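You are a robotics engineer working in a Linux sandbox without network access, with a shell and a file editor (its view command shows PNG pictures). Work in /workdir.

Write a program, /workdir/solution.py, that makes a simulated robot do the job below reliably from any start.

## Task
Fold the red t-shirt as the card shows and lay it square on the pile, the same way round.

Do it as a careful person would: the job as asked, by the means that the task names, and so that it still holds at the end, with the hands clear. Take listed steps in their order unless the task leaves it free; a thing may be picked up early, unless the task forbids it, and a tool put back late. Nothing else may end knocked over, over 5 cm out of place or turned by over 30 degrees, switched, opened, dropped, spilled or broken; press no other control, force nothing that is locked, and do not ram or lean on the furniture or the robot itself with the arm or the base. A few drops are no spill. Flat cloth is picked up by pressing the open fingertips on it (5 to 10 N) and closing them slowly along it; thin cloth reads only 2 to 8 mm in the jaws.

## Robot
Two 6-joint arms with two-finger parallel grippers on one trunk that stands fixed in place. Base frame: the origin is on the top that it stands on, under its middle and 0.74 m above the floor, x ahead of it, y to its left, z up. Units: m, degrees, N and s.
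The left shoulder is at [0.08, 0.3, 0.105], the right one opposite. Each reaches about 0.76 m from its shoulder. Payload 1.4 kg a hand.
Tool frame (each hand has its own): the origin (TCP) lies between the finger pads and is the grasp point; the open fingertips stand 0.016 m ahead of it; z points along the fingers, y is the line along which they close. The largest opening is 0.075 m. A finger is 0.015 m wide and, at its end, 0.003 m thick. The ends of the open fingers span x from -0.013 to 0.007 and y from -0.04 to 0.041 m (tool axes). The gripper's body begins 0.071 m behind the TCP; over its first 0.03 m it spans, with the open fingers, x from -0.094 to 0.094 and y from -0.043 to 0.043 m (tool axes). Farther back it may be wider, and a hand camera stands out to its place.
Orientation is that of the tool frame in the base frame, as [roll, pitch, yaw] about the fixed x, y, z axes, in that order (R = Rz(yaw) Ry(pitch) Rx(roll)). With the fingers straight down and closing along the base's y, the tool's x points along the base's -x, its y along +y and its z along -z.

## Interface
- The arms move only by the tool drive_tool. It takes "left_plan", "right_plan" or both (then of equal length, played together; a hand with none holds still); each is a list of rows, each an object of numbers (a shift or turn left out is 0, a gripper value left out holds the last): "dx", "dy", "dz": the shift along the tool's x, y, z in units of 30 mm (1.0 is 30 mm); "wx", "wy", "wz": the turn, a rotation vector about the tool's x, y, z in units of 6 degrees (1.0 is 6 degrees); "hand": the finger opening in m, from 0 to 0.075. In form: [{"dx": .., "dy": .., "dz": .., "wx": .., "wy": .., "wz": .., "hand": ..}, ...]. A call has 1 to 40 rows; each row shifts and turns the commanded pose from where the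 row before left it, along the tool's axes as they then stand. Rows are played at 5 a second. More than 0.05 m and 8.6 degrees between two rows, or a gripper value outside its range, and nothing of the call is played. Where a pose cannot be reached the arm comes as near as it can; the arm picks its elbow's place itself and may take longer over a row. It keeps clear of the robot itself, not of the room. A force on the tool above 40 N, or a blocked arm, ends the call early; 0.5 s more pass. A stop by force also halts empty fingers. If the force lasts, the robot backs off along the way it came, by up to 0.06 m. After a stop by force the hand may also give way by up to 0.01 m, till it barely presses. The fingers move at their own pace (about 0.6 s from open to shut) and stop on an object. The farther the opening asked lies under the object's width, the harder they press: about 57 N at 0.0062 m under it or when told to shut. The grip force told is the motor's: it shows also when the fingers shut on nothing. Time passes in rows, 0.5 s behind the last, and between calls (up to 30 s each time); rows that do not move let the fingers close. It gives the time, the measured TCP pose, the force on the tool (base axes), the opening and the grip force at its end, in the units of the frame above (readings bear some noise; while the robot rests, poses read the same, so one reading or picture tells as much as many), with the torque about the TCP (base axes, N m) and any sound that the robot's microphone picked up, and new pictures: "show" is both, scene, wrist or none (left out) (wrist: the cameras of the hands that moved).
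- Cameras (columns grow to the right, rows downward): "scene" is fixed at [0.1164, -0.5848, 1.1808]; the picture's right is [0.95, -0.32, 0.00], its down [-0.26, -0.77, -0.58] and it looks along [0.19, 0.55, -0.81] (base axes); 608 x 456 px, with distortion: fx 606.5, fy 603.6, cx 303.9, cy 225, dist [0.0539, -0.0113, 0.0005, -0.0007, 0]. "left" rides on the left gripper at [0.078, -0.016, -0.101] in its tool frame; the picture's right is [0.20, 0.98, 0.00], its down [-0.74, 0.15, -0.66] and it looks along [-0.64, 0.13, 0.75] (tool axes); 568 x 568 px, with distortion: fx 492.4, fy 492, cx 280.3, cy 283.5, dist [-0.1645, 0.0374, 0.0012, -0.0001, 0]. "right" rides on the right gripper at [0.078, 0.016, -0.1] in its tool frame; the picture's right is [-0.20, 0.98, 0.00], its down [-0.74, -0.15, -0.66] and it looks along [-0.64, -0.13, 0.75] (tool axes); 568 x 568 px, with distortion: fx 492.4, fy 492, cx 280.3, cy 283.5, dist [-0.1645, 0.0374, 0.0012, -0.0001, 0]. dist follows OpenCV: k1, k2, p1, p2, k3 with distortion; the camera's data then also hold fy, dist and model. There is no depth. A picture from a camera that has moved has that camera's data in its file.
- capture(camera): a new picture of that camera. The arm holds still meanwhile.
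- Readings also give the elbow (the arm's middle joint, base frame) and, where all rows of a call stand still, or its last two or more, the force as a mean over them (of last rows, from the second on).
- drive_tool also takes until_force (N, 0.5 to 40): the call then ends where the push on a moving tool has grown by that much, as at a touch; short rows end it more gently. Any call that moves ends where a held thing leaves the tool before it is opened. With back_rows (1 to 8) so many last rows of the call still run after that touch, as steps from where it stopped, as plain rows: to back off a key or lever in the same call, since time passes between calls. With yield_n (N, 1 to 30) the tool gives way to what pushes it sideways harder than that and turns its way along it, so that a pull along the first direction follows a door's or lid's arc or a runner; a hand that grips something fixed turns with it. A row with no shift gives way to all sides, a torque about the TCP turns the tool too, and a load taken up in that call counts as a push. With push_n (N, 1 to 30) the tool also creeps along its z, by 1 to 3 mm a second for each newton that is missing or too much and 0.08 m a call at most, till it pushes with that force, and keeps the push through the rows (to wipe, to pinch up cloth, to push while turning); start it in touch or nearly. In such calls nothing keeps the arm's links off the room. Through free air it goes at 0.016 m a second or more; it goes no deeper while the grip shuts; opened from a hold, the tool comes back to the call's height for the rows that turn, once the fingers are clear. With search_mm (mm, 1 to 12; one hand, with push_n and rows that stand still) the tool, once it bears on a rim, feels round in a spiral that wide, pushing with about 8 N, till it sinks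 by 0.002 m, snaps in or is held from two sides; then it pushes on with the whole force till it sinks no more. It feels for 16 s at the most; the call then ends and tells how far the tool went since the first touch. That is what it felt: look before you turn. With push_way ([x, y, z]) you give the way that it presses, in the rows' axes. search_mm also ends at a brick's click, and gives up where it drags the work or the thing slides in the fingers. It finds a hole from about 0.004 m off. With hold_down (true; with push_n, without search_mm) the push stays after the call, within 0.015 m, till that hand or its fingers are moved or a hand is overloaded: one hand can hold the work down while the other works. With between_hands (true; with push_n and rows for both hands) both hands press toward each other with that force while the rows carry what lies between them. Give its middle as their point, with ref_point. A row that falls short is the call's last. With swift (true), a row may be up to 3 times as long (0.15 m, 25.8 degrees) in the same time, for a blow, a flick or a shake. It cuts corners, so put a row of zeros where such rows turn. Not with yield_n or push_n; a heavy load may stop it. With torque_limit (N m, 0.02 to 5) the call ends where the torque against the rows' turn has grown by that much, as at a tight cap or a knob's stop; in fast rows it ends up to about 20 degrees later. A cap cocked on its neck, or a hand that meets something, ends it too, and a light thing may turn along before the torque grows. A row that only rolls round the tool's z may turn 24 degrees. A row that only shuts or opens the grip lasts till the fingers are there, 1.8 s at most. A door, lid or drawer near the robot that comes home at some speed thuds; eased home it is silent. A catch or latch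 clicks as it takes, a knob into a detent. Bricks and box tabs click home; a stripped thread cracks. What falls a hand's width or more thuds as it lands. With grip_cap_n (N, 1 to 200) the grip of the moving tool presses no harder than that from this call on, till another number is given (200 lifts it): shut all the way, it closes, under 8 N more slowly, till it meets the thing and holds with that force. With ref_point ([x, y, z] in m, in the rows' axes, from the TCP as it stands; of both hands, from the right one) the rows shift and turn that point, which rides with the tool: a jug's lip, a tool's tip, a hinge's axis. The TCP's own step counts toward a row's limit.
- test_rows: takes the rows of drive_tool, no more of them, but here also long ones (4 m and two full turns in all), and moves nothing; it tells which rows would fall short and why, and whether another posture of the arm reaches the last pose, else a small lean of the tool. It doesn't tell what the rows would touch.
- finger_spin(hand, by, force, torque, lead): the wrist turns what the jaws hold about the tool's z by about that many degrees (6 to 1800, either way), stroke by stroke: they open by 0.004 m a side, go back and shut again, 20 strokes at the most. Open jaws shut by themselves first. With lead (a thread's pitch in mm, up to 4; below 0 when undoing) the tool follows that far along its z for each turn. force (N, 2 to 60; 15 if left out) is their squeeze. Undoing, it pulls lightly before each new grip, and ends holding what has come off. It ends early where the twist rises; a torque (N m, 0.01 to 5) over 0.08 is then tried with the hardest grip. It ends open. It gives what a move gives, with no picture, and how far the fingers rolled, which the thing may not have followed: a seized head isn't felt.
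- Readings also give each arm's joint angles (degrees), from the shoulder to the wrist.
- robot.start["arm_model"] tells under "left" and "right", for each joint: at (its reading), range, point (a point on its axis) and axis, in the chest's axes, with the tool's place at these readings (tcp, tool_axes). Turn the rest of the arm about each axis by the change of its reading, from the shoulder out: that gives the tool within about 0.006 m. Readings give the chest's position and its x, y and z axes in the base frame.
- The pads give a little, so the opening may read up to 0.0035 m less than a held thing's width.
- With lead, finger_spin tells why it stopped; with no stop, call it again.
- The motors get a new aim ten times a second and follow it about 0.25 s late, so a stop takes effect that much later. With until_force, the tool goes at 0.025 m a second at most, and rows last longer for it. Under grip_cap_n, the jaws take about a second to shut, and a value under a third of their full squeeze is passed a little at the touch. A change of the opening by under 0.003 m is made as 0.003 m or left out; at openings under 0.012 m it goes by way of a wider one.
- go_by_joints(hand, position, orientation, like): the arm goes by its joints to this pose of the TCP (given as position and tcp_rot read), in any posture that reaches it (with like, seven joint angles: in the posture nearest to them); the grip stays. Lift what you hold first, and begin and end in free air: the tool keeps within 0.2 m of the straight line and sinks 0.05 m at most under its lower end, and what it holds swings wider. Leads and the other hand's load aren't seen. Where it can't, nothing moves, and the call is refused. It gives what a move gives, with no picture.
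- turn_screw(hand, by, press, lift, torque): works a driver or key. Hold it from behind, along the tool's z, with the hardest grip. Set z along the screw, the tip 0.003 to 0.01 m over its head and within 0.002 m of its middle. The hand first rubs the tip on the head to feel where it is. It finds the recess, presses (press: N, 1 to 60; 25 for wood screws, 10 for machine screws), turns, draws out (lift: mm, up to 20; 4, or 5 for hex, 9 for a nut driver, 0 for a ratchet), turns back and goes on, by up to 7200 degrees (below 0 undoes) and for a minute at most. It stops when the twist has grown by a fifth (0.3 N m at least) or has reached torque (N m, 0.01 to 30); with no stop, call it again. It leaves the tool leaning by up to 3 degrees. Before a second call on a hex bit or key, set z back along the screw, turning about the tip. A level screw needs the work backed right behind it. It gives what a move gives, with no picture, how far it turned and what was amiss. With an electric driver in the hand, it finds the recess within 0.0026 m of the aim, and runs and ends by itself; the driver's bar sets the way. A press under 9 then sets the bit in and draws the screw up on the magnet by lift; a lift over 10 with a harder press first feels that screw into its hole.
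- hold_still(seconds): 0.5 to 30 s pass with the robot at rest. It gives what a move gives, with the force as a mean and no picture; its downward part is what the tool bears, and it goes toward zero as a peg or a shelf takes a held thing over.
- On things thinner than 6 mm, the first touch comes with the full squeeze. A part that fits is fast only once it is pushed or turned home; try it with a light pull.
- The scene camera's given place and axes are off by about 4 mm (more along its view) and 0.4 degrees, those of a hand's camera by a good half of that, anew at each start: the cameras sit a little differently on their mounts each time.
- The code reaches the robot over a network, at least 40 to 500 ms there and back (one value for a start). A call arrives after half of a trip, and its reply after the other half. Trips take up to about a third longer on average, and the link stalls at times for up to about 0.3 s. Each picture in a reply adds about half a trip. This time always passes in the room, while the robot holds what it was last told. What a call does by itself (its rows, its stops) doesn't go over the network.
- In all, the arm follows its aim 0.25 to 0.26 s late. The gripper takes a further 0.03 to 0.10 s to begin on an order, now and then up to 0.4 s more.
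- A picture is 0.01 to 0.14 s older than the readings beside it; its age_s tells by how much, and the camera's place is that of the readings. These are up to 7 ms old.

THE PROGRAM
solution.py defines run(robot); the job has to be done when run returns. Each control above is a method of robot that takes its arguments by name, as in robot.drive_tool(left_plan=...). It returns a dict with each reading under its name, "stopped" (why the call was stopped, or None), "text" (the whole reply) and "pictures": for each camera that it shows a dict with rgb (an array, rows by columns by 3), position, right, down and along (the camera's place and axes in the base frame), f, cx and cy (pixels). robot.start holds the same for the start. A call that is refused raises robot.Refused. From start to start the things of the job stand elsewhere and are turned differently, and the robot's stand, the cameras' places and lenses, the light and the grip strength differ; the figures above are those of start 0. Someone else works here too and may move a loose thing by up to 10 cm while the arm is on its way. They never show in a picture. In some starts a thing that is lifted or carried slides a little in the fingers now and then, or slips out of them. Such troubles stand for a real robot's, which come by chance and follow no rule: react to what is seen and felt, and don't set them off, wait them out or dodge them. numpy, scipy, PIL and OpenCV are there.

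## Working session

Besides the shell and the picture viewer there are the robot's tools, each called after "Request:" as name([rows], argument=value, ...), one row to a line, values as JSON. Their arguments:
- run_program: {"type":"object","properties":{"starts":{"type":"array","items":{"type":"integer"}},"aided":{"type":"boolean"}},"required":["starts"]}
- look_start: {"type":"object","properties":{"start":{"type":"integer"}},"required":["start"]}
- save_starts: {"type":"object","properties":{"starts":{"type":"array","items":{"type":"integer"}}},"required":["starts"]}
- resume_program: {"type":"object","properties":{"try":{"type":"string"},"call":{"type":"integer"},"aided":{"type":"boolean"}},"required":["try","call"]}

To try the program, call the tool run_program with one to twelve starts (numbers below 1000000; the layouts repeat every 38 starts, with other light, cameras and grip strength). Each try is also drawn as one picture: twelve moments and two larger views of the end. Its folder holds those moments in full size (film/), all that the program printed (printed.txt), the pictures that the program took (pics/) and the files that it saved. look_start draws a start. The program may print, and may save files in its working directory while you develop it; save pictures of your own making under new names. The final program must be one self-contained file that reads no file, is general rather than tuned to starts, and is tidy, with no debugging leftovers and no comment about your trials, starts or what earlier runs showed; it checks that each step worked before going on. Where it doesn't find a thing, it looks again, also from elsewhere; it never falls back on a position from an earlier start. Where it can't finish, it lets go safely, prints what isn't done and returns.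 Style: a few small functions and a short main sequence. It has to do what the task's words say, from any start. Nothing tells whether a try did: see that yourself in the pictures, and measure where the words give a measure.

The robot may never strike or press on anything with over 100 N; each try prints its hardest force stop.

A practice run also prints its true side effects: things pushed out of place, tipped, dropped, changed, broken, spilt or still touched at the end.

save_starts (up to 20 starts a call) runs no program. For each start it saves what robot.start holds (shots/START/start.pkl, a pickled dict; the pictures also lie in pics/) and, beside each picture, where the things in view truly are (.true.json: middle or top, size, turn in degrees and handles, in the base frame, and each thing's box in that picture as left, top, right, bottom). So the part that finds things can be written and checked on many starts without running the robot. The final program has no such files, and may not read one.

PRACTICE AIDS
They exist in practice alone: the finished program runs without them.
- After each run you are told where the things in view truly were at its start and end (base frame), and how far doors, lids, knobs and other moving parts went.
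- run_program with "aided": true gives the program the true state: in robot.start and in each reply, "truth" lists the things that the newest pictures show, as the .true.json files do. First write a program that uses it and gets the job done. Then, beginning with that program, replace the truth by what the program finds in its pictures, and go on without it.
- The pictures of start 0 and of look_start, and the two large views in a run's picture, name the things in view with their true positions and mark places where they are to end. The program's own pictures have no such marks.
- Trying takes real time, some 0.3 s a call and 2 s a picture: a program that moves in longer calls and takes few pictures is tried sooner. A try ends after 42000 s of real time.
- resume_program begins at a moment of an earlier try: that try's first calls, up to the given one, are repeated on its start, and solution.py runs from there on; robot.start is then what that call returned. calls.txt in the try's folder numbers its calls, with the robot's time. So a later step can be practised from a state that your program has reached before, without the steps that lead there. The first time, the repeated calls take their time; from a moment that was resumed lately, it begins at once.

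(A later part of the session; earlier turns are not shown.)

```bash
cd /workdir/dev; cat parts/d_room.py parts/e_plan.py parts/g_moves.py
```

```text
# -------------------------------------------------------------------------------------------------------- room

PILE_SIZE, PILE_FACE = (0.22, 0.18), (0.2, 0.17)
PILE_TOP, STACK_TOP, LOW_THING, CARD_HEIGHT = 0.042, 0.064, 0.09, 0.27
PILE_OUTLINE = [(-0.104, 0.081), (-0.104, -0.081), (0.09, -0.087), (0.104, -0.05), (0.095, -0.025), (0.092, 0),
                (0.095, 0.025), (0.104, 0.05), (0.09, 0.087), (-0.104, 0.081)]
FEET = (norm(CELLS) < 0.05) | ((CELLS[..., 0] < 0.1) & (np.abs(np.abs(CELLS[..., 1]) - 0.3) < 0.1))


def cloud(views, pairs):
    """The places in space of the matched spots."""
    points = []
    for i, j, a, b in pairs:
        a, b, base = unit(a @ views[i]["axes"].T), unit(b @ views[j]["axes"].T), views[j]["eye"] - views[i]["eye"]
        normal = np.cross(a, b)
        sine = norm(normal) + 1e-9
        far_a, far_b = [dot(np.cross(base, ray), normal) / sine ** 2 for ray in (b, a)]
        good = (np.abs(normal @ base) < 0.004 * far_a * sine) & (sine > 0.08) & (far_a > 0.1) & (far_b > 0.1)
        points.append(views[i]["eye"] + a[good] * far_a[good, None])
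    points = np.concatenate(points)
    return points[cKDTree(points).query_ball_point(points, 0.025, return_length=True) > 7]


def table_test(views, shirt):
    """A test for the colour that the table has round the shirt, in each hand's camera."""
    ring, colour = (-0.07 < shirt.depth) & (shirt.depth < -0.03), {}
    for hand in HANDS:
        charts = [from_above(view, np.dstack([*tints(view, 2), view["unhidden"] & ~is_red(view)]), 0)[ring]
                  for view in views if view["hand"] == hand]
        colour[hand] = np.median(np.concatenate([chart[chart[:, 3] > 0.99, :3] for chart in charts]), 0)

    def is_table(view):
        red, blue, green = [tint - usual for tint, usual in zip(tints(view, 2), colour[view["hand"]])]
        return (np.abs(red) < 0.15) & (np.abs(blue) < 0.25) & (green > -1.0)

    return is_table


def card_heights(points):
    """A chart of the standing card, a tent whose front is the steep plane that most points lie on."""
    points = points[points[:, 2] < CARD_HEIGHT]
    if len(points) < 50:
        return np.zeros(CELLS.shape[:2])
    a, b, c = points[np.random.default_rng(0).integers(len(points), size=(3, 300))]
    normals = unit(np.cross(b - a, c - a))
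    on = (np.abs(normals @ points.T - dot(normals, a)[:, None]) < 0.008) & (np.abs(np.abs(normals[:, 2:]) - 0.35) < 0.2)
    front = points[on[on.sum(1).argmax()]]
    if len(front) < 50:
        return np.zeros(CELLS.shape[:2])
    normal = np.linalg.svd(front - front.mean(0), full_matrices=False)[2][-1]
    normal *= np.sign(normal[2])
    run = normal[2] / norm(normal[:2])
    foot = np.r_[(front.mean(0) + unit(level(normal)) * run * front[:, 2].mean())[:2], bearing(-normal)]
    left, right = np.percentile(local(foot, front)[:, 1], [0.5, 99.5]) + [-0.035, 0.035]
    x, y, _ = np.moveaxis(local(foot, CELLS), -1, 0)
    heights = np.clip(CARD_HEIGHT - (np.abs(x - CARD_HEIGHT * run) - 0.01) / run, 0, CARD_HEIGHT)
    return heights * ((left < y) & (y < right))


class Room:
    """Charts of the distance to anything but free table (clear), to the card, and to all that stands there.

    pile is the pile's pose as last known; home is where it belongs, once it has been slid away from there.
    doubted is where a shirt lay when it last seemed to have been moved.
    """

    def __init__(self, views, pairs, earlier):
        shirt, blue = Shape(views, is_red, 0.01, doubt=0.2), Shape(views, is_blue, 0.02, doubt=1)
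        yes, no = votes(views, table_test(views, shirt), 0)
        points = cloud(views, pairs)
        card = card_heights(points[(points[:, 2] > 0.01) & (at(shirt.depth, points) < -0.03)])
        covered = (np.maximum(shirt.depth, blue.depth) > -0.03) & (earlier is None or earlier.free)
        free = ((yes > no + 0.5) | covered) & (card == 0) & ~FEET
        self.free = largest(stout(free, 0.02), shirt.mask + 1e-6)
        hull = cv2.convexHull(cv2.findNonZero(self.free.astype(np.uint8)))
        table = cv2.fillPoly(np.zeros(FEET.shape, np.uint8), [hull], 1) > 0
        things = table & ~self.free & (no > 1) & (depth_in(FEET) < -0.03) & (depth_in(card > 0) < -0.02)
        self.fixed = np.maximum(card, LOW_THING * stout(things & (blue.depth < -0.06), 0.015))
        self.from_card = -depth_in(card > 0) if card.any() else np.ones(FEET.shape)
        self.pile, self.home, self.doubted = np.r_[blue.centre[:2], 0], earlier and earlier.home, vec(0)
        self.keep_off(self.pile)

    def own_place(self):
        return self.pile if self.home is None else self.home

    def keep_off(self, *poses):
        """Charts folded shirts at these poses."""
        under = np.zeros(self.free.shape, bool)
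        for pose in poses:
            under |= beyond(pose, PILE_SIZE, CELLS) < 0.015
        height = np.maximum(self.fixed, PILE_TOP * under)[::5, ::5, None]
        self.space = ndimage.distance_transform_edt(height <= 5 * CELL * np.arange(45), 5 * CELL)
        self.clear, self.from_things = depth_in(self.free & ~under), -depth_in(FEET | under | (self.fixed > 0))

    def crowding(self, points, margin):
        """Cost of points that have less than margin of free table round them, summed over the last axis."""
        return ((np.clip(margin - at(self.clear, points), 0, 0.12) / 0.025) ** 2).sum(-1)

    def distance(self, points):
        """How far points in space are from what stands on the table."""
        cells = np.rint((points * [-1, -1, 1] + [CORNER, CORNER, 0]) / (5 * CELL)).astype(int)
        return self.space[tuple(np.moveaxis(np.clip(cells, 0, np.array(self.space.shape) - 1), -1, 0))]

    def brushing(self, tips):
        """Cost of fingertips coming near a thing, or of the cloth that hangs from them passing near the card."""
        cost = excess(0.085 - at(self.from_card, tips), 0.03) + excess(0.06 - self.distance(tips), 0.015)
        return np.minimum(cost, 60)

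    def open_spot(self):
        """The roomiest place on the table that lies well within reach."""
        spots = grid(np.arange(0.2, 0.42, 0.01), np.arange(-0.2, 0.2, 0.01), [0])
        return spots[at(self.clear, spots).argmax()]

    def clearance(self, centres):
        """How far the balls of a hand, without its fingers, and of its arm stay from the table and what is on it."""
        centres = centres[..., 4:24, :]
        return (np.minimum(self.distance(centres), centres[..., 2]) - RADII[4:24]).min(-1)


# ---------------------------------------------------------------------------------------------------- planning

HOVER = 0.09
DETOURS = grid([0.2, 0.5, 0.8], [0, -25, 25], [0, -20], [0, -20, 20], [0, -30], [0], [0])
LEANS = grid(np.arange(-40, 100, 8), np.arange(-36, 37, 12))


@dataclass
class Path:
    """Tips and axes of the hands: above the cloth, on it, along their way, and twice on leaving it."""
    hands: tuple
    tips: np.ndarray
    axes: np.ndarray
    spins: list
    cost: np.ndarray

    def step(self, k, shift=0.0, width=None, **options):
        tips = narrowed(self.tips[k], width) if width else self.tips[k]
        return Step(dict(zip(self.hands, zip(tips + shift, self.axes[k]))), **options)

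    def steps(self, first, last, speed, spin=60, press=0):
        return [self.step(k, speed=speed, spin=spin, press=press) for k in range(len(self.tips))[first:last]]


def narrowed(pairs, width):
    middle = pairs.mean(-2, keepdims=True)
    return middle + unit(pairs - middle) * width / 2


def heading(pairs):
    """For each of a row of pairs of points, the direction from the second to the first."""
    return np.unwrap(bearing(pairs[:, 0] - pairs[:, 1]), period=360)[:, None]


def nearer_hand(point):
    return "left" if point[1] > 0 else "right"


def stretch(hand, points):
    """Rough cost of a hand being too far out, too near its foot or behind the trunk."""
    foot, flat, z = BASE[hand][:2], points[..., :2], np.minimum(points[..., 2], 0.2)
    return (excess(norm(flat - foot) - 0.45 - z / 2, 0.075) + excess(0.2 + z / 4 - norm(flat - foot), 0.03)
            + excess(0.16 - off_line(np.zeros(2), foot, flat), 0.03))


def strain(pairs):
    """Rough cost of the worst of a row of (left, right) places of the hands."""
    left, right, a, b = level(pairs[..., 0, :]), level(pairs[..., 1, :]), level(BASE["left"]), level(BASE["right"])

    def parts(p, q, r, s):
        return np.cross(q - p, r - p)[..., 2] * np.cross(q - p, s - p)[..., 2] < 0

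    apart = np.minimum(off_line(left, b, right), off_line(right, a, left))
    return (stretch("left", pairs[..., 0, :]) + stretch("right", pairs[..., 1, :])
            + excess(np.minimum(0.22, norm(left - right)) - apart, 0.035)
            + 50 * (parts(a, left, b, right) & parts(b, right, a, left))).max(-1)


def least_strain(pairs):
    return np.minimum(strain(pairs), strain(pairs[..., ::-1, :]))


def left_first(pairs):
    """The slice that gives each hand the points of a row of pairs that suit it."""
    return slice(None, None, 1 if strain(pairs) < strain(pairs[:, ::-1]) else -1)


def risk(room, centres):
    """Cost of an arm's balls being near the robot or the room."""
    return excess(0.035 - own_gap(centres), 0.009) + np.minimum(excess(0.04 - room.clearance(centres), 0.014), 80)


def rated(room, hand, tips, axes):
    """Joint angles, balls and cost of poses."""
    q, margin = joints_for(hand, tips, axes)
    centres = balls(hand, q)
    return q, centres, excess(12 - margin, 5) + risk(room, centres)


def postures(room, hand, tips, yaw, wish, spins):
    """Axes, balls, cost and roll for each spin of the fingers, each point of a path and each lean of the hand."""
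    out = np.unwrap(bearing(tips - BASE[hand]), period=360)
    wanted = np.unwrap(yaw, period=360) - out
    wanted = wrap(wanted[1] + spins[:, None]) + wanted - wanted[1]
    roll = np.clip(wanted, -105, 105)
    leans = toward(out - 90)[:, None] * LEANS[:, :1] + toward(out)[:, None] * LEANS[:, 1:]
    axes, touching = turn(leans) @ tool(out + roll)[:, :, None], tips[:, 2] == tips[1, 2]
    axes[:, touching] = tool((yaw[touching] + spins[:, None])[..., None], np.linspace(-44, 44, len(LEANS)))
    q, centres, cost = rated(room, hand, tips[:, None], axes)
    care = np.where(tips[:, 2] < 0.1, 4, 0.5) + 8 * touching
    cost += (1 - dot(axes[..., 2], wish[:, None])) * care[:, None]
    cost += ((wanted - roll) ** 2 * care / 4000 + (wrap(2 * spins[:, None]) / 60) ** 2 / len(tips))[..., None]
    return axes, centres, cost, q[..., 5]


def smoothest(axes, cost, roll):
    """Indices of the spin and of the leans that make the cheapest smooth path."""
    fingers, total, back = axes[..., 2], cost[:, 0], []
    for k in range(1, cost.shape[1]):
        bend = np.abs(1 - fingers[:, k] @ np.swapaxes(fingers[:, k - 1], 1, 2))
        flips = np.abs(roll[:, k, :, None] - roll[:, k - 1, None]) > 120
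        ways = total[:, None] + (120 if k == 1 else 20) * bend ** 1.5 + 100 * flips
        back.append(ways.argmin(-1))
        total = ways.min(-1) + cost[:, k]
    spin, *leans = np.unravel_index(total.argmin(), total.shape)
    for best in back[::-1]:
        leans.insert(0, best[spin, leans[0]])
    return spin, np.arange(len(leans)), leans


def clash(a, b):
    return excess(0.035 - gap(a, b), 0.011)


def plan(room, hands, tips, yaw, lean=0.45, slack=15, spins=None):
    """Finds the hands' orientations along tips (point, hand), which begin on the cloth and end where it is let go.

    The fingers close across yaw, give or take slack. At the end they point back by lean toward where they came
    from; with a lean below zero they point ahead all the way.
    """
    back = lean * unit(level(tips[-1] - tips[-2]))
    out = tips[-1] + 0.03 * unit(UP + back) + 0.006 * unit(back)
    yaw = np.pad(yaw + 0 * tips[..., 0], ((1, 2), (0, 0)), "edge")
    above = narrowed(tips[0], max(norm(tips[0, 0] - tips[0, -1]), 0.19)) + HOVER * UP
    tips = np.r_[[above], tips, [out, out + 0.07 * UP]]
    inward = level(tips[:, ::-1] - tips)
    wish = unit(inward) * np.clip((0.24 - norm(inward)) * 3.5, 0, 0.45)[..., None] - UP
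    wish[-4 if lean > 0 else 0:-1] -= back
    spins = spins or [grid(np.arange(-slack, slack + 1, 15), [0, 180]).sum(1)] * len(hands)
    axes, centres, cost, roll = zip(*[postures(room, hand, tips[:, i], yaw[:, i], unit(wish[:, i]), spins[i])
                                      for i, hand in enumerate(hands)])
    if len(hands) == 1:
        cost = [cost[0] + clash(centres[0], balls(HANDS[1 - HANDS.index(*hands)], PARKED))]
    picks, meeting = list(map(smoothest, axes, cost, roll)), 0
    for i in (0, 1, 0) * (len(hands) - 1):
        other = centres[1 - i][picks[1 - i]]
        if clash(centres[i][picks[i]], other).sum() > 0.1:
            picks[i] = smoothest(axes[i], cost[i] + clash(centres[i], other[:, None]), roll[i])
        both = np.array([centres[i][picks[i]], other])
        meeting = np.maximum(clash(*both), np.r_[clash(*(both[:, :-1] + both[:, 1:]) / 2), 0])
    total = meeting + room.brushing(tips).sum(1) + sum(c[pick] for c, pick in zip(cost, picks))
    return Path(hands, tips, np.stack([a[pick] for a, pick in zip(axes, picks)], 1),
                [s[[pick[0]]] for s, pick in zip(spins, picks)], total)


def best_of(paths):
    return min(paths, key=lambda path: path.cost.sum())


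def detours(room, starts, goals):
    """For both hands, joint angles to pass on the way to their goals, so as to keep off the room and each other."""
    vias, centres, cost, share = [], [], [], np.linspace(0, 1, 6)[1:, None]
    for hand in HANDS:
        start, goal = starts[hand], goals.get(hand, starts[hand])
        options = DETOURS if hand in goals else DETOURS[:1]
        via = np.clip(start + (goal - start) * options[:, :1] + options[:, 1:], LOW + 1, HIGH - 1)[:, None]
        centres.append(balls(hand, np.concatenate([start + (via - start) * share, via + (goal - via) * share], 1)))
        cost.append((risk(room, centres[-1]) + excess(0.12 - centres[-1][..., :2, 2].min(-1), 0.02)).sum(1)
                    + norm(options[:, 1:]) / 10 + np.abs(options[:, 0] - 0.5))
        vias.append(via[:, 0])
    left, right = [np.argsort(c)[:20] for c in cost]
    total = cost[0][left, None] + cost[1][right] + clash(centres[0][left, None], centres[1][right]).sum(-1)
    i, j = np.unravel_index(total.argmin(), total.shape)
    return {hand: via for hand, via in zip(HANDS, (vias[0][left[i]], vias[1][right[j]])) if hand in goals}


def sights(room, hand, target, distances):
    """Joint angles, camera place, slant and cost of each way in which a hand's camera can look at the target."""
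    slant, side, spin, far = grid(np.arange(0, 57, 8), np.arange(0, 360, 30), np.arange(0, 360, 15), distances).T
    mount, ray = vec(0.081, -0.016 * SIDE[hand], -0.117), unit(vec(-0.45, 0.1 * SIDE[hand], 0.88))
    axes = turn(toward(side), slant) @ tool(spin) @ turn(unit(np.cross(ray, UP)), np.degrees(np.arccos(ray[2])))
    eyes = target - far[:, None] * (axes @ ray)
    tips = eyes - axes @ mount
    q, _, cost = rated(room, hand, tips, axes)
    return q, eyes, slant, cost + 15 * (0.4 - far) + excess(0.16 - tips[:, 2], 0.02)


def view_postures(room, hand, target, count):
    """Joint angles from which a hand's camera looks down on the target from different sides."""
    q, eyes, slant, cost = sights(room, hand, target, [0.35, 0.4])
    chosen = []
    for _ in range(count):
        chosen.append((cost + slant / 10).argmin())
        cost += 4 * np.exp(-(norm(eyes - eyes[chosen[-1]]) / 0.12) ** 2)
    return q[chosen]


def overhead_posture(room, target):
    """The hand and the joint angles with which a camera best looks straight down on the target."""
    options = []
    for hand in HANDS:
        q, _, slant, cost = sights(room, hand, target, [0.25, 0.3])
        options.append(((cost + slant).min(), hand, q[(cost + slant).argmin()]))
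    return min(options)[1:]


# ----------------------------------------------------------------------------------------------------- looking

def close_views(arms, room, target, count):
    hand = nearer_hand(target)
    return arms.tour(hand, view_postures(room, hand, target, count))


def overhead_views(arms, room, pose, z):
    """Pictures from straight above the corners and the edges of a folded shirt."""
    marks = np.linspace(box(*PILE_SIZE)[:-1], box(*PILE_SIZE)[1:], 2, endpoint=False, axis=1).reshape(-1, 2)
    postures = [overhead_posture(room, target) for target in put(pose, marks) + z * UP]
    return [view for hand in HANDS for view in arms.tour(hand, [q for owner, q in postures if owner == hand])]


def wide_views(arms, postures):
    return [view for hand in HANDS for view in arms.tour(hand, mirrored(hand, postures))]


def find(arms, room, views, test, z):
    """The shape of a shirt, with more looks where the views miss it or cut it off."""
    try:
        shape = Shape(views, test, z, doubt=0.1)
    except Failed:
        views = views + wide_views(arms, np.r_[TABLE_VIEWS, ROOM_VIEWS])
        shape = Shape(views, test, z, doubt=0.3)
    for _ in range(3):
        blind = shape.rim[at(depth_in(shape.unseen), shape.rim) > -0.008]
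        if len(blind) < 3:
            break
        views = views + close_views(arms, room, blind[len(blind) // 2], 1)
        shape = Shape(views, test, z, doubt=0.1)
    return shape


def survey(arms, room, z=0.004):
    return find(arms, room, wide_views(arms, TABLE_VIEWS), is_red, z)


def inspect(arms, room, near, test, z):
    """The shape of a folded shirt, seen from right above it."""
    for _ in range(3):
        shape = find(arms, room, close_views(arms, room, vec(*near[:2], z), 3), test, z)
        if norm(shape.centre[:2] - near[:2]) < 0.05:
            break
        near = shape.centre
    return shape


def find_packet(arms, room, near, under=0.0):
    shirt = inspect(arms, room, near, is_red, under + 0.012)
    return shirt, *packet_frame(shirt, near[2])


def find_stack(arms, room, near):
    """The shirt on the pile, which has to cover the pile and show its front."""
    shirt, pose, size = find_packet(arms, room, near, PILE_TOP)
    blue, other = votes(shirt.views, is_blue, PILE_TOP - 0.005)
    if (beyond(pose, size, CELLS[(blue > 1.5) & (other < 0.5)]) > 0.02).sum() * CELL ** 2 > 0.0001:
        raise Failed("the shirt does not lie square on the pile")
    red, other = votes(shirt.views, is_red, shirt.z)
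    if ((other > red) & (beyond(pose, size, CELLS) < -0.02)).sum() * CELL ** 2 < 0.001:
        raise Failed("the shirt's front is not on top")
    return shirt, pose, size


def check_edges(arms, room, near):
    """Measures the shirt on the pile, and how far the pile under it can lie from its middle."""
    views = overhead_views(arms, room, near, STACK_TOP)
    shirt = Shape(views, is_red, STACK_TOP, doubt=9)
    both = Shape(views, lambda view: is_red(view) | is_blue(view), STACK_TOP, doubt=9)
    pose, size = packet_frame(shirt, near[2])
    if np.abs(size - PILE_SIZE).max() > 0.021 or beyond(pose, size, shirt.rim).max() > 0.015:
        raise Failed("the shirt on the pile is not neat")
    if (np.abs(both.extent(pose)) - np.divide(PILE_FACE, 2) + np.abs(size - PILE_SIZE) / 2).max() > 0.022:
        raise Failed("the shirt does not lie square on the pile")


def find_pile(arms, room, near):
    pile = inspect(arms, room, near, is_blue, 0.035)
    return pile, pile_frame(pile), PILE_SIZE


# ---------------------------------------------------------------------------------------------- handling cloth

def press_on(arms, shirt, path, opening, force):
    """Sets the open fingertips on the path's first point, unless the shirt has been moved."""
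    if path.cost.max() > 150:
        raise Missed("the hands cannot make the next move")
    arms.travel({hand: arms.solve(hand, *goal) for hand, goal in path.step(0).goals.items()}, opening, show="wrist")
    if norm(shirt.centre - arms.room.doubted) > 0.005 and shirt.strayed(list(map(arms.view, path.hands))) > 0.2:
        arms.room.doubted = shirt.centre
        raise Missed("the shirt seems to have been moved")
    try:
        arms.go(path.step(1, 0.03 * UP, speed=0.2), path.step(1, 0.014 * UP, rows=1), path.step(1, 0.002 * UP, rows=3),
                path.step(1, rows=2, press=force))
    except Failed as trouble:
        raise Missed(trouble) from None


def pinch(arms, shirt, path, opening=0.036, force=6):
    press_on(arms, shirt, path, opening, force)
    arms.go(Step(dict.fromkeys(path.hands), 0), path.step(1, 0.02 * UP, rows=2))
    if not all(map(arms.holds, path.hands)):
        raise Missed("the fingers shut on no cloth")


def carry(arms, path, first, last, speed):
    arms.go(*path.steps(first, last, speed))
    if not all(map(arms.holds, path.hands)):
        raise Failed("the cloth slipped out of the fingers")


def let_go(arms, path, opening=0.02):
    arms.go(Step(dict.fromkeys(path.hands), opening), path.step(-2, speed=0.08), path.step(-1))
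    arms.trail = unit(level(path.tips[-4] - path.tips[-3]).mean(0))
    arms.park()


def tighten(arms, path, k, lag):
    """Draws the hands apart at a point of the path until the cloth holds them back; returns their distance."""
    for width in np.arange(arms.span() + lag, norm(path.tips[-3, 0] - path.tips[-3, 1]) + 0.095, lag):
        arms.go(path.step(k, width=width, speed=0.2))
        if width - arms.span() > lag:
            break
    return arms.span()


def hang_and_lay(arms, room, shirt, grips, yaw, lay, opening=0.036, slack=15, lag=0.015):
    """Pinches the shirt at grips, lets it hang from a taut edge and lays it down along lay."""
    path = plan_hang(room, grips, yaw, lay, slack)
    pinch(arms, shirt, path, opening)
    carry(arms, path, 2, 4, 0.2)
    path = plan_hang(room, grips, yaw, narrowed(lay, tighten(arms, path, 3, lag) - 0.002), spins=path.spins)
    for first, last, speed in ((4, 5, 0.1), (5, 6, 0.1), (6, -2, 0.13)):
        carry(arms, path, first, last, speed)
    let_go(arms, path)


def fold_over(arms, room, shirt, points, inward, land, speed, lean, spins=()):
    """Pinches the shirt's edge near two points and folds it over; land tells where the held cloth goes."""
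    edge = np.array([shirt.edge(point, inward) for point in points])
    tips = arc(edge + BITE * inward, land(edge + BITE * inward))
    tips[0] = edge + 0.01 * inward
    path = plan_fold(room, tips, bearing(inward) + 90, lean, spins)
    pinch(arms, shirt, path)
    carry(arms, path, 2, 5, speed)
    carry(arms, path, 5, -2, speed)
    let_go(arms, path)


def heap_up(arms, room, shirt, cells, z):
    """Takes the shirt by one of the cells, at height z, and lets it down on the open table."""
    spot = room.open_spot()
    grip = level(cells[norm(cells - spot).argmin()])
    tips = np.array([grip, grip, (grip + spot) / 2, spot, spot]) + np.outer([z, 0.2, 0.33, 0.3, 0.04], UP)
    path = plan_either(room, tips, np.full(5, room.pile[2]), 0, 90)
    pinch(arms, shirt, path, 0.045)
    carry(arms, path, 2, -2, 0.15)
    let_go(arms, path, 0.04)


def slide(arms, path, force):
    """Takes the fingertips along a path that slides a folded shirt. They keep their force, or else their height."""
    last, rise = len(path.tips) - 3, 0
    for k in range(1, last + 1):
        lag = path.tips[k, 0] - arms.pose(path.hands[0])[0]
        if norm(level(lag)) > 0.045:
            raise Failed("the fingertips have stuck")
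        rise = np.clip(-lag[2] if force else rise + 0.7 * lag[2], -0.012, 0.012)
        arms.go(path.step(min(k + 1, last), rise * UP + (k == last) * level(lag), speed=0.08, spin=40, press=force))
    arms.go(path.step(-2, speed=0.1), path.step(-1))
    arms.park()


def put_down(arms):
    """Lays whatever the hands hold up on free table, lets go and parks them."""
    lifted = [hand for hand in HANDS if arms.holds(hand) and arms.pose(hand)[0][2] > 0.05]
    for z in (0.25, 0.04) if lifted else ():
        goals, arms.trail = dict.fromkeys(HANDS, PARKED), vec(0)
        for hand in lifted:
            spot = arms.room.open_spot() + vec(0, 0.12 * SIDE[hand] * (len(lifted) - 1), z)
            goals[hand] = spot, tool(bearing(spot - BASE[hand]))
        with suppress(Failed):
            arms.go(Step(goals, speed=0.15))
    poses = {hand: arms.pose(hand) for hand in HANDS}
    low = {hand: (level(tip) + HOVER * UP, axes) for hand, (tip, axes) in poses.items() if tip[2] < HOVER}
    with suppress(Failed):
        arms.go(Step(dict.fromkeys(HANDS), 0.04), Step(low, speed=0.15))
    with suppress(Failed):
        arms.park()


@contextmanager
def may_miss(arms, kind=Missed):
    """Lets go after a missed hold, so that the step can be tried again."""
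    try:
        yield
    except kind as trouble:
        print("Looking again:", trouble)
        put_down(arms)


def persistent(step):
    """Repeats a step, which begins with a look, while it misses its hold."""
    def tries(arms, room, *known):
        for _ in range(3):
            with may_miss(arms):
                return step(arms, room, *known)
        raise Failed("the fingers got no hold of the shirt")
    return tries
```

```bash
cd /workdir/dev; cat parts/f_shirt.py; cat /tmp/b.txt | cut -c1-200
```

```text
# ------------------------------------------------------------------------------------------- the shirt's shapes

# Length, half the body's width, half the folded width, and how much cloth a pinch at an edge takes.
LENGTH, BODY, STRIP, BITE = 0.44, 0.155, 0.088, 0.022
# The width of the flap that a side fold makes at the hem, and how far above the hem that fold is pinched.
FLAP, HEM_GRIP = 0.068, 0.05
NECK = [(-0.05, -0.14), (-0.012, -0.058), (0, -0.05), (-0.008, 0), (0, 0.05), (-0.012, 0.058), (-0.05, 0.14)]
HALF_FOLDED = [(-0.19, -0.14), (-0.197, -0.18), (-0.115, -0.225), *NECK[:-1], (-0.03, STRIP),
               (-LENGTH, STRIP), (-LENGTH, -0.135), (-0.19, -0.14)]


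def sided(outline, side):
    """An outline of a shirt whose left side (1) is folded in, for either side."""
    return (np.array(outline) * [1, side])[::side]


def end_of(depth, half_width):
    """The outline of a square end at the origin, with its two sides."""
    return [(depth, half_width), (0, half_width), (0, -half_width), (depth, -half_width)]


def shows_print(shirt):
    return shirt.holes.sum() * CELL ** 2 > 0.001


def hem_frame(shirt, depth):
    """The pose of the hem, if it shows with so much of both sides. No end that is near the print is the hem."""
    hem, miss = shirt.fit(end_of(depth, BODY))
    near_print = shows_print(shirt) and np.median(local(hem, CELLS[shirt.holes])[:, 0]) < 0.14
    return hem if miss < 0.28 and not near_print else None


def hem_corners(shirt, trail):
    """The ends of the hem, if it shows as a square end, or as a straight edge from the corner that trailed."""
    hem = hem_frame(shirt, 0.11)
    if hem is not None:
        return put(hem, [(0, BODY), (0, -BODY)])
    points, _, angles = shirt.tips()
    for first in np.argsort(-dot(points, trail))[:int(trail.any())]:
        for other in points[np.maximum(angles, angles[first]) < 120]:
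            edge = np.linspace(points[first], other, 12)
            if 0.2 < norm(edge[0] - other) < 0.28 and np.abs(shirt.inside(edge)).max() < 0.014:
                return edge[[0, -1]]
    return None


def flat_frame(shirt):
    """The pose of a shirt that lies spread out and where its hem ends, or None if it doesn't."""
    hem = hem_frame(shirt, 0.17)
    length = 0 if hem is None else shirt.extreme(hem, (1, 0), y=(-0.08, 0.08))[0]
    return (shifted(hem, length), -length) if 0.31 < length < 0.47 else None


def half_frame(shirt, side):
    """A half-folded shirt's pose, going by its folded edge, and how far its collar lies toward the open side."""
    pose, miss = shirt.fit(sided(HALF_FOLDED, side))
    if miss > 0.6:
        raise Failed("the first side is not folded in straight")
    pose = shirt.fit(sided([(-0.04, STRIP), (-LENGTH, STRIP), (-LENGTH, 0)], side), pose, (0.02, 0.02, 5))[0]
    top = shirt.extreme(pose, (1, 0), y=(-0.08, 0.08))[0]
    collar = shirt.fit(sided(NECK[:-1], side), shifted(pose, top), (0.012, 0.035, 12))[0]
    return pose, -0.7 * side * local(pose, collar)[1]


def is_even(shirt, pose, side):
    """Whether a half-folded shirt has its full length, and a straight open side at about its due distance."""
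    xs = np.linspace(0.03 - LENGTH, -0.25, 7)
    border = shirt.border(pose, -side, xs)
    line = np.polyval(np.polyfit(xs, border, 1), xs)
    return (shirt.extreme(pose, (1, 0), y=(-0.08, 0.08))[0] > -0.028 and np.abs(border - line).max() < 0.009
            and BODY - 0.042 < line.min() and line.max() < BODY + 0.025)


def packet_frame(shirt, angle):
    """Pose and size of a folded shirt whose collar points roughly along angle."""
    pose, size = np.r_[shirt.centre[:2], angle], PILE_SIZE
    for within in (30, 6):
        pose, miss = shirt.fit(box(*size), pose, (0.015, 0.015, within))
        low, high = shirt.extent(pose)
        pose, size = shifted(pose, *(low + high) / 2), high - low
    if miss > 0.8 or np.abs(size - PILE_SIZE).max() > 0.03 or beyond(pose, size, shirt.rim).max() > 0.025:
        raise Failed("the folded shirt is not square or not of the pile's size")
    return pose, size


def collar_marks(pile, pose):
    """How strongly dark seams show where the collar of a folded shirt at this pose would be."""
    patch, total = put(pose, grid(np.arange(0.04, 0.08, CELL), np.arange(-0.045, 0.045, CELL))), 0
    for view in pile.views:
        seams = np.abs(tints(view, 2)[2] - tints(view, 7)[2]) * view["unhidden"]
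        total = total + at(from_above(view, np.dstack([seams, view["unhidden"]]), PILE_TOP), patch).sum(0)
    return total[0] / (total[1] + 1)


def pile_frame(pile):
    pose = pile.fit(PILE_OUTLINE)[0]
    pose = max(pose, shifted(pose, 0, 0, 180), key=lambda way: collar_marks(pile, way))
    pose, miss = pile.fit(PILE_OUTLINE, pose, (0.015, 0.015, 8))
    if miss > 0.5:
        raise Failed("the pile was not made out")
    return pose


# ------------------------------------------------------------------------------------------- where to work on it

PLACES = grid(np.arange(0.1, 0.56, 0.015), np.arange(-0.39, 0.4, 0.015), np.arange(-180, 180, 7.5))

# The hands' way up from a packet's fold, and down onto the pile.
FLIP_GRIP = 0.068
FLIP_LIFT = np.array([[(x, y, z) for y in (FLIP_GRIP, -FLIP_GRIP)]
                      for x, z in ((-0.09, 0.006), (-0.058, 0.1), (-0.028, 0.245))])
FLIP_LAY = np.array([[(x, y, z + PILE_TOP) for y in (-FLIP_GRIP, FLIP_GRIP)] for x, z in (
    (0.145, 0.22), (0.118, 0.18), (0.083, 0.145), (0.028, 0.09), (-0.027, 0.036), (-0.069, 0.017))])

# How much a push may turn the pile in a metre, and how long it may be.
PUSH_BENDS, PUSH_LENGTHS = np.arange(-180, 181, 30)[:, None], np.arange(0, 0.19, 0.012)


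def arc(start, end):
    """The way of points that are folded over from start to end."""
    t = np.linspace(0, np.pi, 7)[:, None, None]
    rise = 0.42 * norm(end - start)[:, None] * np.sin(t)
    return start + (end - start) * (t / (2 * np.pi) + (1 - np.cos(t)) / 4) + rise * UP


def laying(length, far):
    """Distance from its end point, and height, along the way of a hand that lays down a hanging cloth.

    The hand starts at far; if that is less than the cloth's length, the rest is laid as a pleat.
    """
    near = 0.18 + (length - far) / 2
    slope = [(far - share * length, (0.98 - 0.96 * share) * length) for share in (0.55, 0.72)]
    if far < length:
        slope = [(near, length - 0.9 * (far - near)), (near - 0.02, 0.06)]
    between = ((far + slope[0][0]) / 2, (length + slope[0][1]) / 2 - 0.005)
    return np.array([(far, length + 0.06), (far, length - 0.015), between, *slope, (0.04, 0.03), (0, 0.007)])


def laying_back(end, length, far, width):
    """The (left, right) places of hands that lay a cloth down along -x."""
    return np.array([[(end + x, y, z) for y in (width / 2, -width / 2)] for x, z in laying(length, far)])


def laying_sideways(side):
    """The (left, right) places of hands that lay a shirt down by the line of its first fold."""
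    way = laying(STRIP + 0.24, STRIP + 0.29)
    way[0, 1] -= 0.03
    ends = (-0.017 - BITE, HEM_GRIP - LENGTH)[::side]
    return np.array([[(x, side * (STRIP - y), z) for x in ends] for y, z in way])


def on_trunk(x, half_width):
    """For all places, the cost of a rectangle of cloth being near the trunk."""
    trunk = -dot(turn(UP, -PLACES[:, 2]), level(PLACES)[:, None])
    return excess(0.08 - norm(trunk - np.clip(trunk, (x[0], -half_width, 0), (x[1], half_width, 0))), 0.015)


def lay_cost(room, lay):
    """For all places, the rough cost of the hands' way while they lay the shirt down."""
    way = np.r_[lay[1:], (lay[-4:-1] + lay[-3:]) / 2]
    return strain(put(PLACES, lay[[0, -3, -1]])) + room.brushing(put(PLACES, way)).sum((1, 2))


def cheapest(rough, exact, places=PLACES, tries=7):
    """The least cost of all places, and that place. The exact cost is added for those of least rough cost."""
    guess, found = rough.copy(), []
    for _ in range(tries):
        k = guess.argmin()
        extra = 0.5 * exact(places[k]).cost.sum()
        found.append((rough[k] + extra, k))
        apart = norm(wrap(places - places[k]) / np.resize([0.04, 0.04, 12], places.shape[1]))
        guess = np.maximum(guess, rough + extra * np.exp(-apart ** 2))
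    return min(found)[0], places[min(found)[1]]


def plan_fold(room, tips, yaw, lean, spins=()):
    """The path of a fold. Where the hands come close, each pair of the given spins is tried to keep them apart."""
    pairs = [list(pair[:, None] + [0, 180]) for pair in grid(spins, spins)]
    return best_of(plan(room, HANDS, tips[:, left_first(tips)], yaw, lean, spins=pair) for pair in pairs or [None])


def plan_hang(room, grips, yaw, lay, slack=15, spins=None):
    """A path that lifts the shirt by its grips, spreads the hands above the start of lay, and goes along that."""
    halfway = level(0.65 * grips + 0.35 * lay[0]) + lay[0, 0, 2] / 2 * UP
    loose = min(norm(grips[0] - grips[1]), norm(lay[0, 0] - lay[0, 1]))
    tips = np.r_[[grips], narrowed(np.array([halfway, lay[0]]), loose), lay]
    return plan(room, HANDS, tips, yaw + heading(tips) - heading(tips)[0], slack=slack, spins=spins)


def strip_place(room, side):
    """Where to lay the shirt with this side folded in, so that the other folds can be made there."""
    lay, outline = laying_sideways(side), along(sided(HALF_FOLDED, side), 0.11)[0]
    edge = np.array([(0.015 - LENGTH, -side * (BODY - 0.012), 0), (-0.125, -side * 0.225, 0)])
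    hem = np.array([(0.012 - LENGTH, y, 0) for y in (0.063, -0.063)])
    second = arc(edge, edge * [1, -1, 1] - vec(0, 2 * side * STRIP))
    last = arc(hem, hem * [0, 1, 1] + (-0.03, 0, 0.018))
    rough = (2 * room.crowding(put(PLACES, outline), 0.02) + 6 * room.crowding(put(PLACES, edge), 0.04)
             + on_trunk((-LENGTH, 0), STRIP) + lay_cost(room, lay)
             + least_strain(put(PLACES, second[[0, -1]])) + 0.7 * least_strain(put(PLACES, last[::3])))
    return cheapest(rough, lambda place: plan_fold(room, put(place, last), place[2] + 90, 0.45), tries=14)


def fold_line(hem, side, border=BODY, middle=-0.008):
    """The (left, right) ends of the fold that takes in a shirt's right side (side 1) or its left."""
    return np.array([(-0.03, -side * (middle + STRIP)), (hem, -side * (border - FLAP))])[::side]


def first_cost(room, ends):
    return 2 * strain(ends[..., None, :, :]) + room.crowding(ends, 0.06) + room.brushing(ends).sum(-1)


def flat_lay(room, grips, yaw):
    """The hands' way to lay the shirt flat by its hem, with a pleat where the table is short."""
    found = []
    for length in (0.41, 0.365, 0.32):
        lay = laying_back(BITE - length, LENGTH - BITE, length - BITE, 0.26)
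        onward = [cost + first_cost(room, put(PLACES, fold_line(-length, side)))
                  for side, (cost, _) in room.strips.items()]
        rough = (lay_cost(room, lay) + on_trunk((-length, 0), BODY) + np.min(onward, 0)
                 + 0.5 * room.crowding(put(PLACES, [*NECK[::2], (-length, BODY), (-length, -BODY)]), 0.035)
                 + 0.1 * room.crowding(put(PLACES, [(-0.15, 0.22), (-0.15, -0.22)]), 0))
        cost, place = cheapest(rough, lambda place: plan_hang(room, grips, yaw, put(place, lay)))
        found.append((cost + excess(LENGTH - length, 0.05), put(place, lay)))
    return min(found, key=lambda option: option[0])[1]


def open_lay(room, grips, yaw):
    """The hands' way to lay the shirt down by its cuffs, so that they can reach its hem afterwards."""
    lay, hem = laying_back(-0.28, 0.36, 0.37, 0.455), put(PLACES, [(0, BODY), (0, -BODY)])
    lay[-2:, :, 2] += 0.02
    body = put(PLACES, grid([0.07, -0.056, -0.14, -0.224], [-0.15, -0.05, 0.05, 0.15]))
    rough = (lay_cost(room, lay) + on_trunk((-0.28, 0), 0.22) + 0.5 * room.brushing(hem).sum(1)
             + room.crowding(hem, 0.07) + 2 * least_strain(hem[:, None]) + 3 * room.crowding(put(PLACES, lay[-1]), 0.05)
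             + room.crowding(body, 0) + 8 * (room.distance(body) == 0).sum(1))
    return put(cheapest(rough, lambda place: plan_hang(room, grips, yaw, put(place, lay), 45))[1], lay)


def packet_crowding(room, poses, margin=0.02):
    """Cost of a folded shirt at each of the poses lacking room, or catching on something."""
    rim = np.linspace(box(*PILE_SIZE)[:-1], box(*PILE_SIZE)[1:], 7, endpoint=False)
    catching = excess(0.025 - at(room.from_things, put(poses, rim)).min((-1, -2)), 0.009)
    return room.crowding(put(poses, grid([-0.5, 0, 0.5], [-0.5, 0, 0.5]) * PILE_SIZE), margin) + catching


def out_of_the_way(room):
    """The place for the pile, nearest to its own, that leaves room to spread the shirt out."""
    shifts = grid(np.arange(-20, 21), np.arange(-20, 21), [0]) * 0.02
    places, shift = room.own_place() + shifts, norm(shifts)
    cost = (packet_crowding(room, places, 0.04) + 20 * shift + 2 * (shift > 0)
            + excess(0.5 - norm(level(places) - vec(0.25)), 0.035)
            + np.min([stretch(hand, level(places)) for hand in HANDS], 0))
    return places[cost.argmin()]


def lane(pose, size, pile):
    """The width of the lane between a rectangle and the pile."""
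    lines = np.stack([pose[..., 2], pose[..., 2] + 90, pile[..., 2], pile[..., 2] + 90])
    spans = [np.abs(toward(lines - p[..., 2])[..., :2]) @ s for p, s in ((pose, size), (pile, PILE_SIZE))]
    return (np.abs(dot(toward(lines), level(pose - pile))) - sum(spans) / 2).max(0)


def too_near(packet, pile):
    """Cost of the packet, or of the hands that take it by its fold, being near the pile."""
    fold = put(packet, FLIP_LIFT[0, :, :2].mean(0)) + packet * UP
    return excess(0.04 - lane(packet, PILE_SIZE, pile), 0.012) + excess(0.03 - lane(fold, (0.09, 0.37), pile), 0.012)


def turning_over(lift, lay):
    """The (left, right) way of hands that lift a packet, swing it round in front of the trunk and lay it down."""
    order = left_first(np.r_[lift, lay])
    ends = np.array([lift[-1], lay[0]])[:, order]
    angles, share = wrap(bearing(ends[:, 0] - ends[:, 1]) - 90) + 90, np.array([[1 / 3], [2 / 3]])
    middles = (1 - share) * ends[0].mean(0) + share * ends[1].mean(0)
    spans = FLIP_GRIP * toward(angles[0] + share * (angles[1] - angles[0])) * [[1], [-1]]
    return np.r_[lift[:, order], middles[:, None] + spans, lay[:, order]]


def plan_flip(room, lift, lay):
    tips = turning_over(lift, lay)
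    return plan(room, HANDS, tips, heading(tips), lean=1.0)


def off_arc(starts, goal):
    """Rough cost of pushing the pile from the starts to the goal, which is best done along one slight arc."""
    far, swing = norm(level(goal - starts)), wrap(goal - starts)[:, 2]
    slant = np.abs(wrap(4 * (bearing(goal - starts) - goal[2] + swing / 2))) / 4
    wrists = level(starts) + 0.2 * unit(level(starts - goal))
    return (30 * far + (swing / (3 + 80 * far)) ** 4 + excess(far * np.sin(np.radians(slant)), 0.02)
            + excess(np.min([norm(level(wrists - BASE[hand])) for hand in HANDS], 0) - 0.43, 0.025))


def flip_places(room, packet):
    """Where the packet and the pile are to lie, so that both hands can turn the one over onto the other."""
    room.keep_off()
    spots = np.r_[[packet], PLACES[::5]]
    docks = room.pile - grid(np.arange(-0.26, 0.45, 0.02), np.arange(-0.44, 0.45, 0.02), np.arange(-40, 41, 10))
    spot_cost = packet_crowding(room, spots) + 3 * (spots != packet).any(1) + np.abs(wrap(spots - packet)[:, 2]) / 45
    dock_cost = packet_crowding(room, docks, 0.05) + off_arc(docks, room.own_place()) + 2 * (docks != room.pile).any(1)
    options, rough = [], []
    for order in (1, -1):
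        lifting = spot_cost + strain(put(spots, FLIP_LIFT[:, ::order]))
        landing = dock_cost + strain(put(docks, FLIP_LAY[:, ::order]))
        i, j = grid(np.argsort(lifting)[:1000], np.argsort(landing)[:100]).astype(int).T
        options.append(np.c_[spots[i], docks[j]])
        rough.append(lifting[i] + landing[j] + too_near(spots[i], docks[j])
                     + excess(0.04 - lane(spots[i], PILE_SIZE, (docks[j] + room.pile) / 2), 0.012))
    best = cheapest(np.concatenate(rough), lambda o: plan_flip(room, put(o[:3], FLIP_LIFT), put(o[3:], FLIP_LAY)),
                    np.concatenate(options), 12)[1]
    room.keep_off(room.pile)
    return best[:3], best[3:]


def slide_way(room, start, goal):
    """Poses by which a packet gets to the goal without brushing anything."""
    change = np.r_[(goal - start)[:2], wrap(goal[2] - start[2])]
    vias = grid(np.arange(-0.16, 0.17, 0.02), np.arange(-0.16, 0.17, 0.02), [0, 0.5, 1])
    vias = np.c_[vias[:, :2] + change[:2] / 2, vias[:, 2] * change[2]][:, None]
    share = np.linspace(0, 1, 9)[1:, None]
    ways = start + np.concatenate([0 * vias, vias * share, vias + (change - vias) * share], 1)
    effort = ((np.diff(ways, axis=1) * [60, 60, 0.06]) ** 2).sum((1, 2))
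    return ways[(packet_crowding(room, ways).sum(1) + effort).argmin(), ::2]


def plan_either(room, tips, yaw, lean, slack):
    """The path of whichever hand goes along tips better."""
    return best_of(plan(room, (hand,), tips[:, None], yaw[:, None], lean, slack) for hand in HANDS)


@dataclass
class Slide:
    """The fingertips' path, the pose to which it takes a folded shirt, their opening and their downward force."""
    path: Path
    end: np.ndarray
    opening: float
    force: float


def plan_slide(room, start, goal):
    """The open fingertips take the packet along by its middle."""
    way = slide_way(room, start, goal)
    return Slide(plan_either(room, level(way), way[:, 2] + 90, 0, 90), goal, 0.075, 5)


def plan_tow(room, start, goal):
    """The shut fingertips draw the pile from near its middle, lest it tip; where the way is narrow, they push it."""
    way = slide_way(room, start, goal)
    crowding = packet_crowding(room, way)
    if crowding.max() > crowding[[0, -1]].max() + 8:
        return plan_push(room, start, goal)
    tips = level(way) + 0.035 * toward(bearing(goal - start) + way[:, 2] - way[-1, 2]) + PILE_TOP * UP
    return Slide(plan_either(room, tips, way[:, 2], 0, 90), way[-1], 0, 6)


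def pushes(room, starts):
    """The pile's pose, the fingertips' place and yaw, and the cost, for each start, face, bend and length of push."""
    face, depth = np.array([[0, 90, 180, 270], np.tile(PILE_SIZE, 2) / 2 + 0.013])[..., None, None]
    swing = PUSH_BENDS * PUSH_LENGTHS
    yaw = starts[:, 2, None, None, None] + face + swing
    poses = put(starts, PUSH_LENGTHS[:, None] * toward(face + swing / 2)) + (yaw - face)[..., None] * UP
    tips = (level(poses) + 0.01 * UP - (depth + 0.03 * (PUSH_LENGTHS == 0))[..., None] * toward(yaw)
            + 0.00006 * PUSH_BENDS[..., None] * toward(yaw - 90))
    axes = tool(yaw[:, :, :1, :, None, None] + [[0], [180]], np.outer([1, -1], [0, 20, 40]))
    hands = np.min([rated(room, hand, tips[:, :, :1, :, None, None], axes)[2] + [3, 1, 0] for hand in HANDS], -1)
    cost = 2 * np.maximum.accumulate(hands, -2).min((0, -1)) + (PUSH_BENDS / 130) ** 4 + (PUSH_LENGTHS / 0.09) ** 4 + 3
    return poses, tips, yaw, cost + 2 * np.maximum.accumulate(packet_crowding(room, poses) + room.brushing(tips), -1)


def plan_push(room, start, goal):
    """The first of the pushes on the pile's lowest shirt that best take it to the goal, or None if none would help."""
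    def amiss(poses):
        return excess(norm(level(goal - poses)), 0.009) + excess(np.abs(wrap(goal - poses)[..., 2]), 10)

    poses, tips, yaw, cost = pushes(room, start[None])
    ends, costs, firsts, best = poses.reshape(-1, 3), cost.ravel(), np.arange(cost.size), (amiss(start), 0)
    for _ in range(4):
        k = (costs + amiss(ends)).argmin()
        best = min(best, (costs[k] + amiss(ends[k]), firsts[k]))
        order = np.argsort(costs + 100 * norm(level(goal - ends)) + (wrap(goal - ends)[:, 2] / 8) ** 2)
        kept = order[np.sort(np.unique(ends[order] // [0.025, 0.025, 10], axis=0, return_index=True)[1])[:30]]
        ends, _, _, further = pushes(room, ends[kept])
        ends, costs, firsts = ends.reshape(-1, 3), (costs[kept] + further.T).T.ravel(), firsts[kept].repeat(cost.size)
    *push, length = np.unravel_index(best[1], cost.shape)
    way = (*push, np.unique(np.linspace(0, length, 6).round().astype(int)))
    return Slide(plan_either(room, tips[way], yaw[way], -0.5, 0), poses[way][-1], 0.075, 0) if length else None


== 4 The shirt is folded and lies on the pile.
   t 441 calls 229 cpu 35 |  84 17 L0.41 13 16 1 39 0 0T0.18,-20 57F p 0 p 0 end 1 -6
== 9 The shirt is folded and lies on the pile.
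   t 508 calls 260 cpu 36 |  7T0.08,0 33 21 L0.41 17 17 1 27 0 0T0.28,20 56F p 0 p 0 p 0 end 8 -2
== 20 The shirt is folded and lies on the pile.
   t 482 calls 243 cpu 35 |  16 21 L0.41 4 4 1 23 0 2T0.33,-10 56F p 0 p 0 p 0 end 6 0
== 33 The shirt is folded and lies on the pile.
   t 439 calls 229 cpu 35 |  13 20 L0.37 6 6 1 25 0 0T0.20,10 56F p 0 p 0 end 6 -1 | SELFl1:carry6 -8
== 28 The shirt is folded and lies on the pile.
   t 461 calls 232 cpu 38 |  0T0.18,0 16 11 L0.41 23 20 1 11 0 0T0.06,0 58F p 0 end 19 7
== 6 The shirt is folded and lies on the pile.
   t 453 calls 232 cpu 38 |  1T0.19,0 11 11 L0.41 6 4 1 12 0 0T0.08,10 58F p 0 end 11 10
== 31 The shirt is folded and lies on the pile.
   t 444 calls 232 cpu 39 |  3T0.15,0 19 9 L0.41 8 8 1 13 0 0T0.10,10 56F p 0 end 4 1
== 10 The shirt is folded and lies on the pile.
   t 450 calls 232 cpu 39 |  1T0.15,0 12 11 L0.41 7 7 1 12 0 0T0.07,0 56F p 0 end 4 1
== 25 The shirt is folded and lies on the pile.
   t 451 calls 232 cpu 38 |  3T0.13,0 9 11 L0.41 9 8 1 11 0 0T0.11,9 55F p 0 end 5 6
== 12 The shirt is folded and lies on the pile.
   t 463 calls 232 cpu 39 |  4T0.12,0 18 14 L0.41 8 8 1 27 0 0T0.10,-10 58F p 0 end 7 -10
== 19 The shirt is folded and lies on the pile.
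   t 483 calls 246 cpu 40 |  8T0.06,0 30 12 L0.41 32 33 1 28 0 0T0.16,-10 55F p 0 p 0 end 4 -2
== 21 The shirt is folded and lies on the pile.
   t 496 calls 260 cpu 39 |  6T0.06,0 7 11 L0.41 4 3 1 12 0 1T0.30,10 56F p 0 p 0 p 0 end 1 3
== 11f The shirt is folded and lies on the pile.
   t 500 calls 265 cpu 41 |  13 11 L0.41 5 3 21 0 p p 1T0.16,18 0T0.45,30 57F p 3 p 0 p 0 p 0 p 0 end 6 2
== 26f The shirt is folded and lies on the pile.
   t 478 calls 239 cpu 41 |  11 8 L0.41 4 1 17 0 0T0.44,10 52F p 0 p 0 p 0 p 0 end 6 5 | ARMS4:press -5 | ARMS4:pinch -5
== 34f The shirt is folded and lies on the pile.
   t 440 calls 225 cpu 40 |  10 10 L0.41 7 2 13 0 0T0.32,40 84F p 1 p 0 p 1 end 3 6 | ARMS7:tour -28 | ARMS8:tour -35
```

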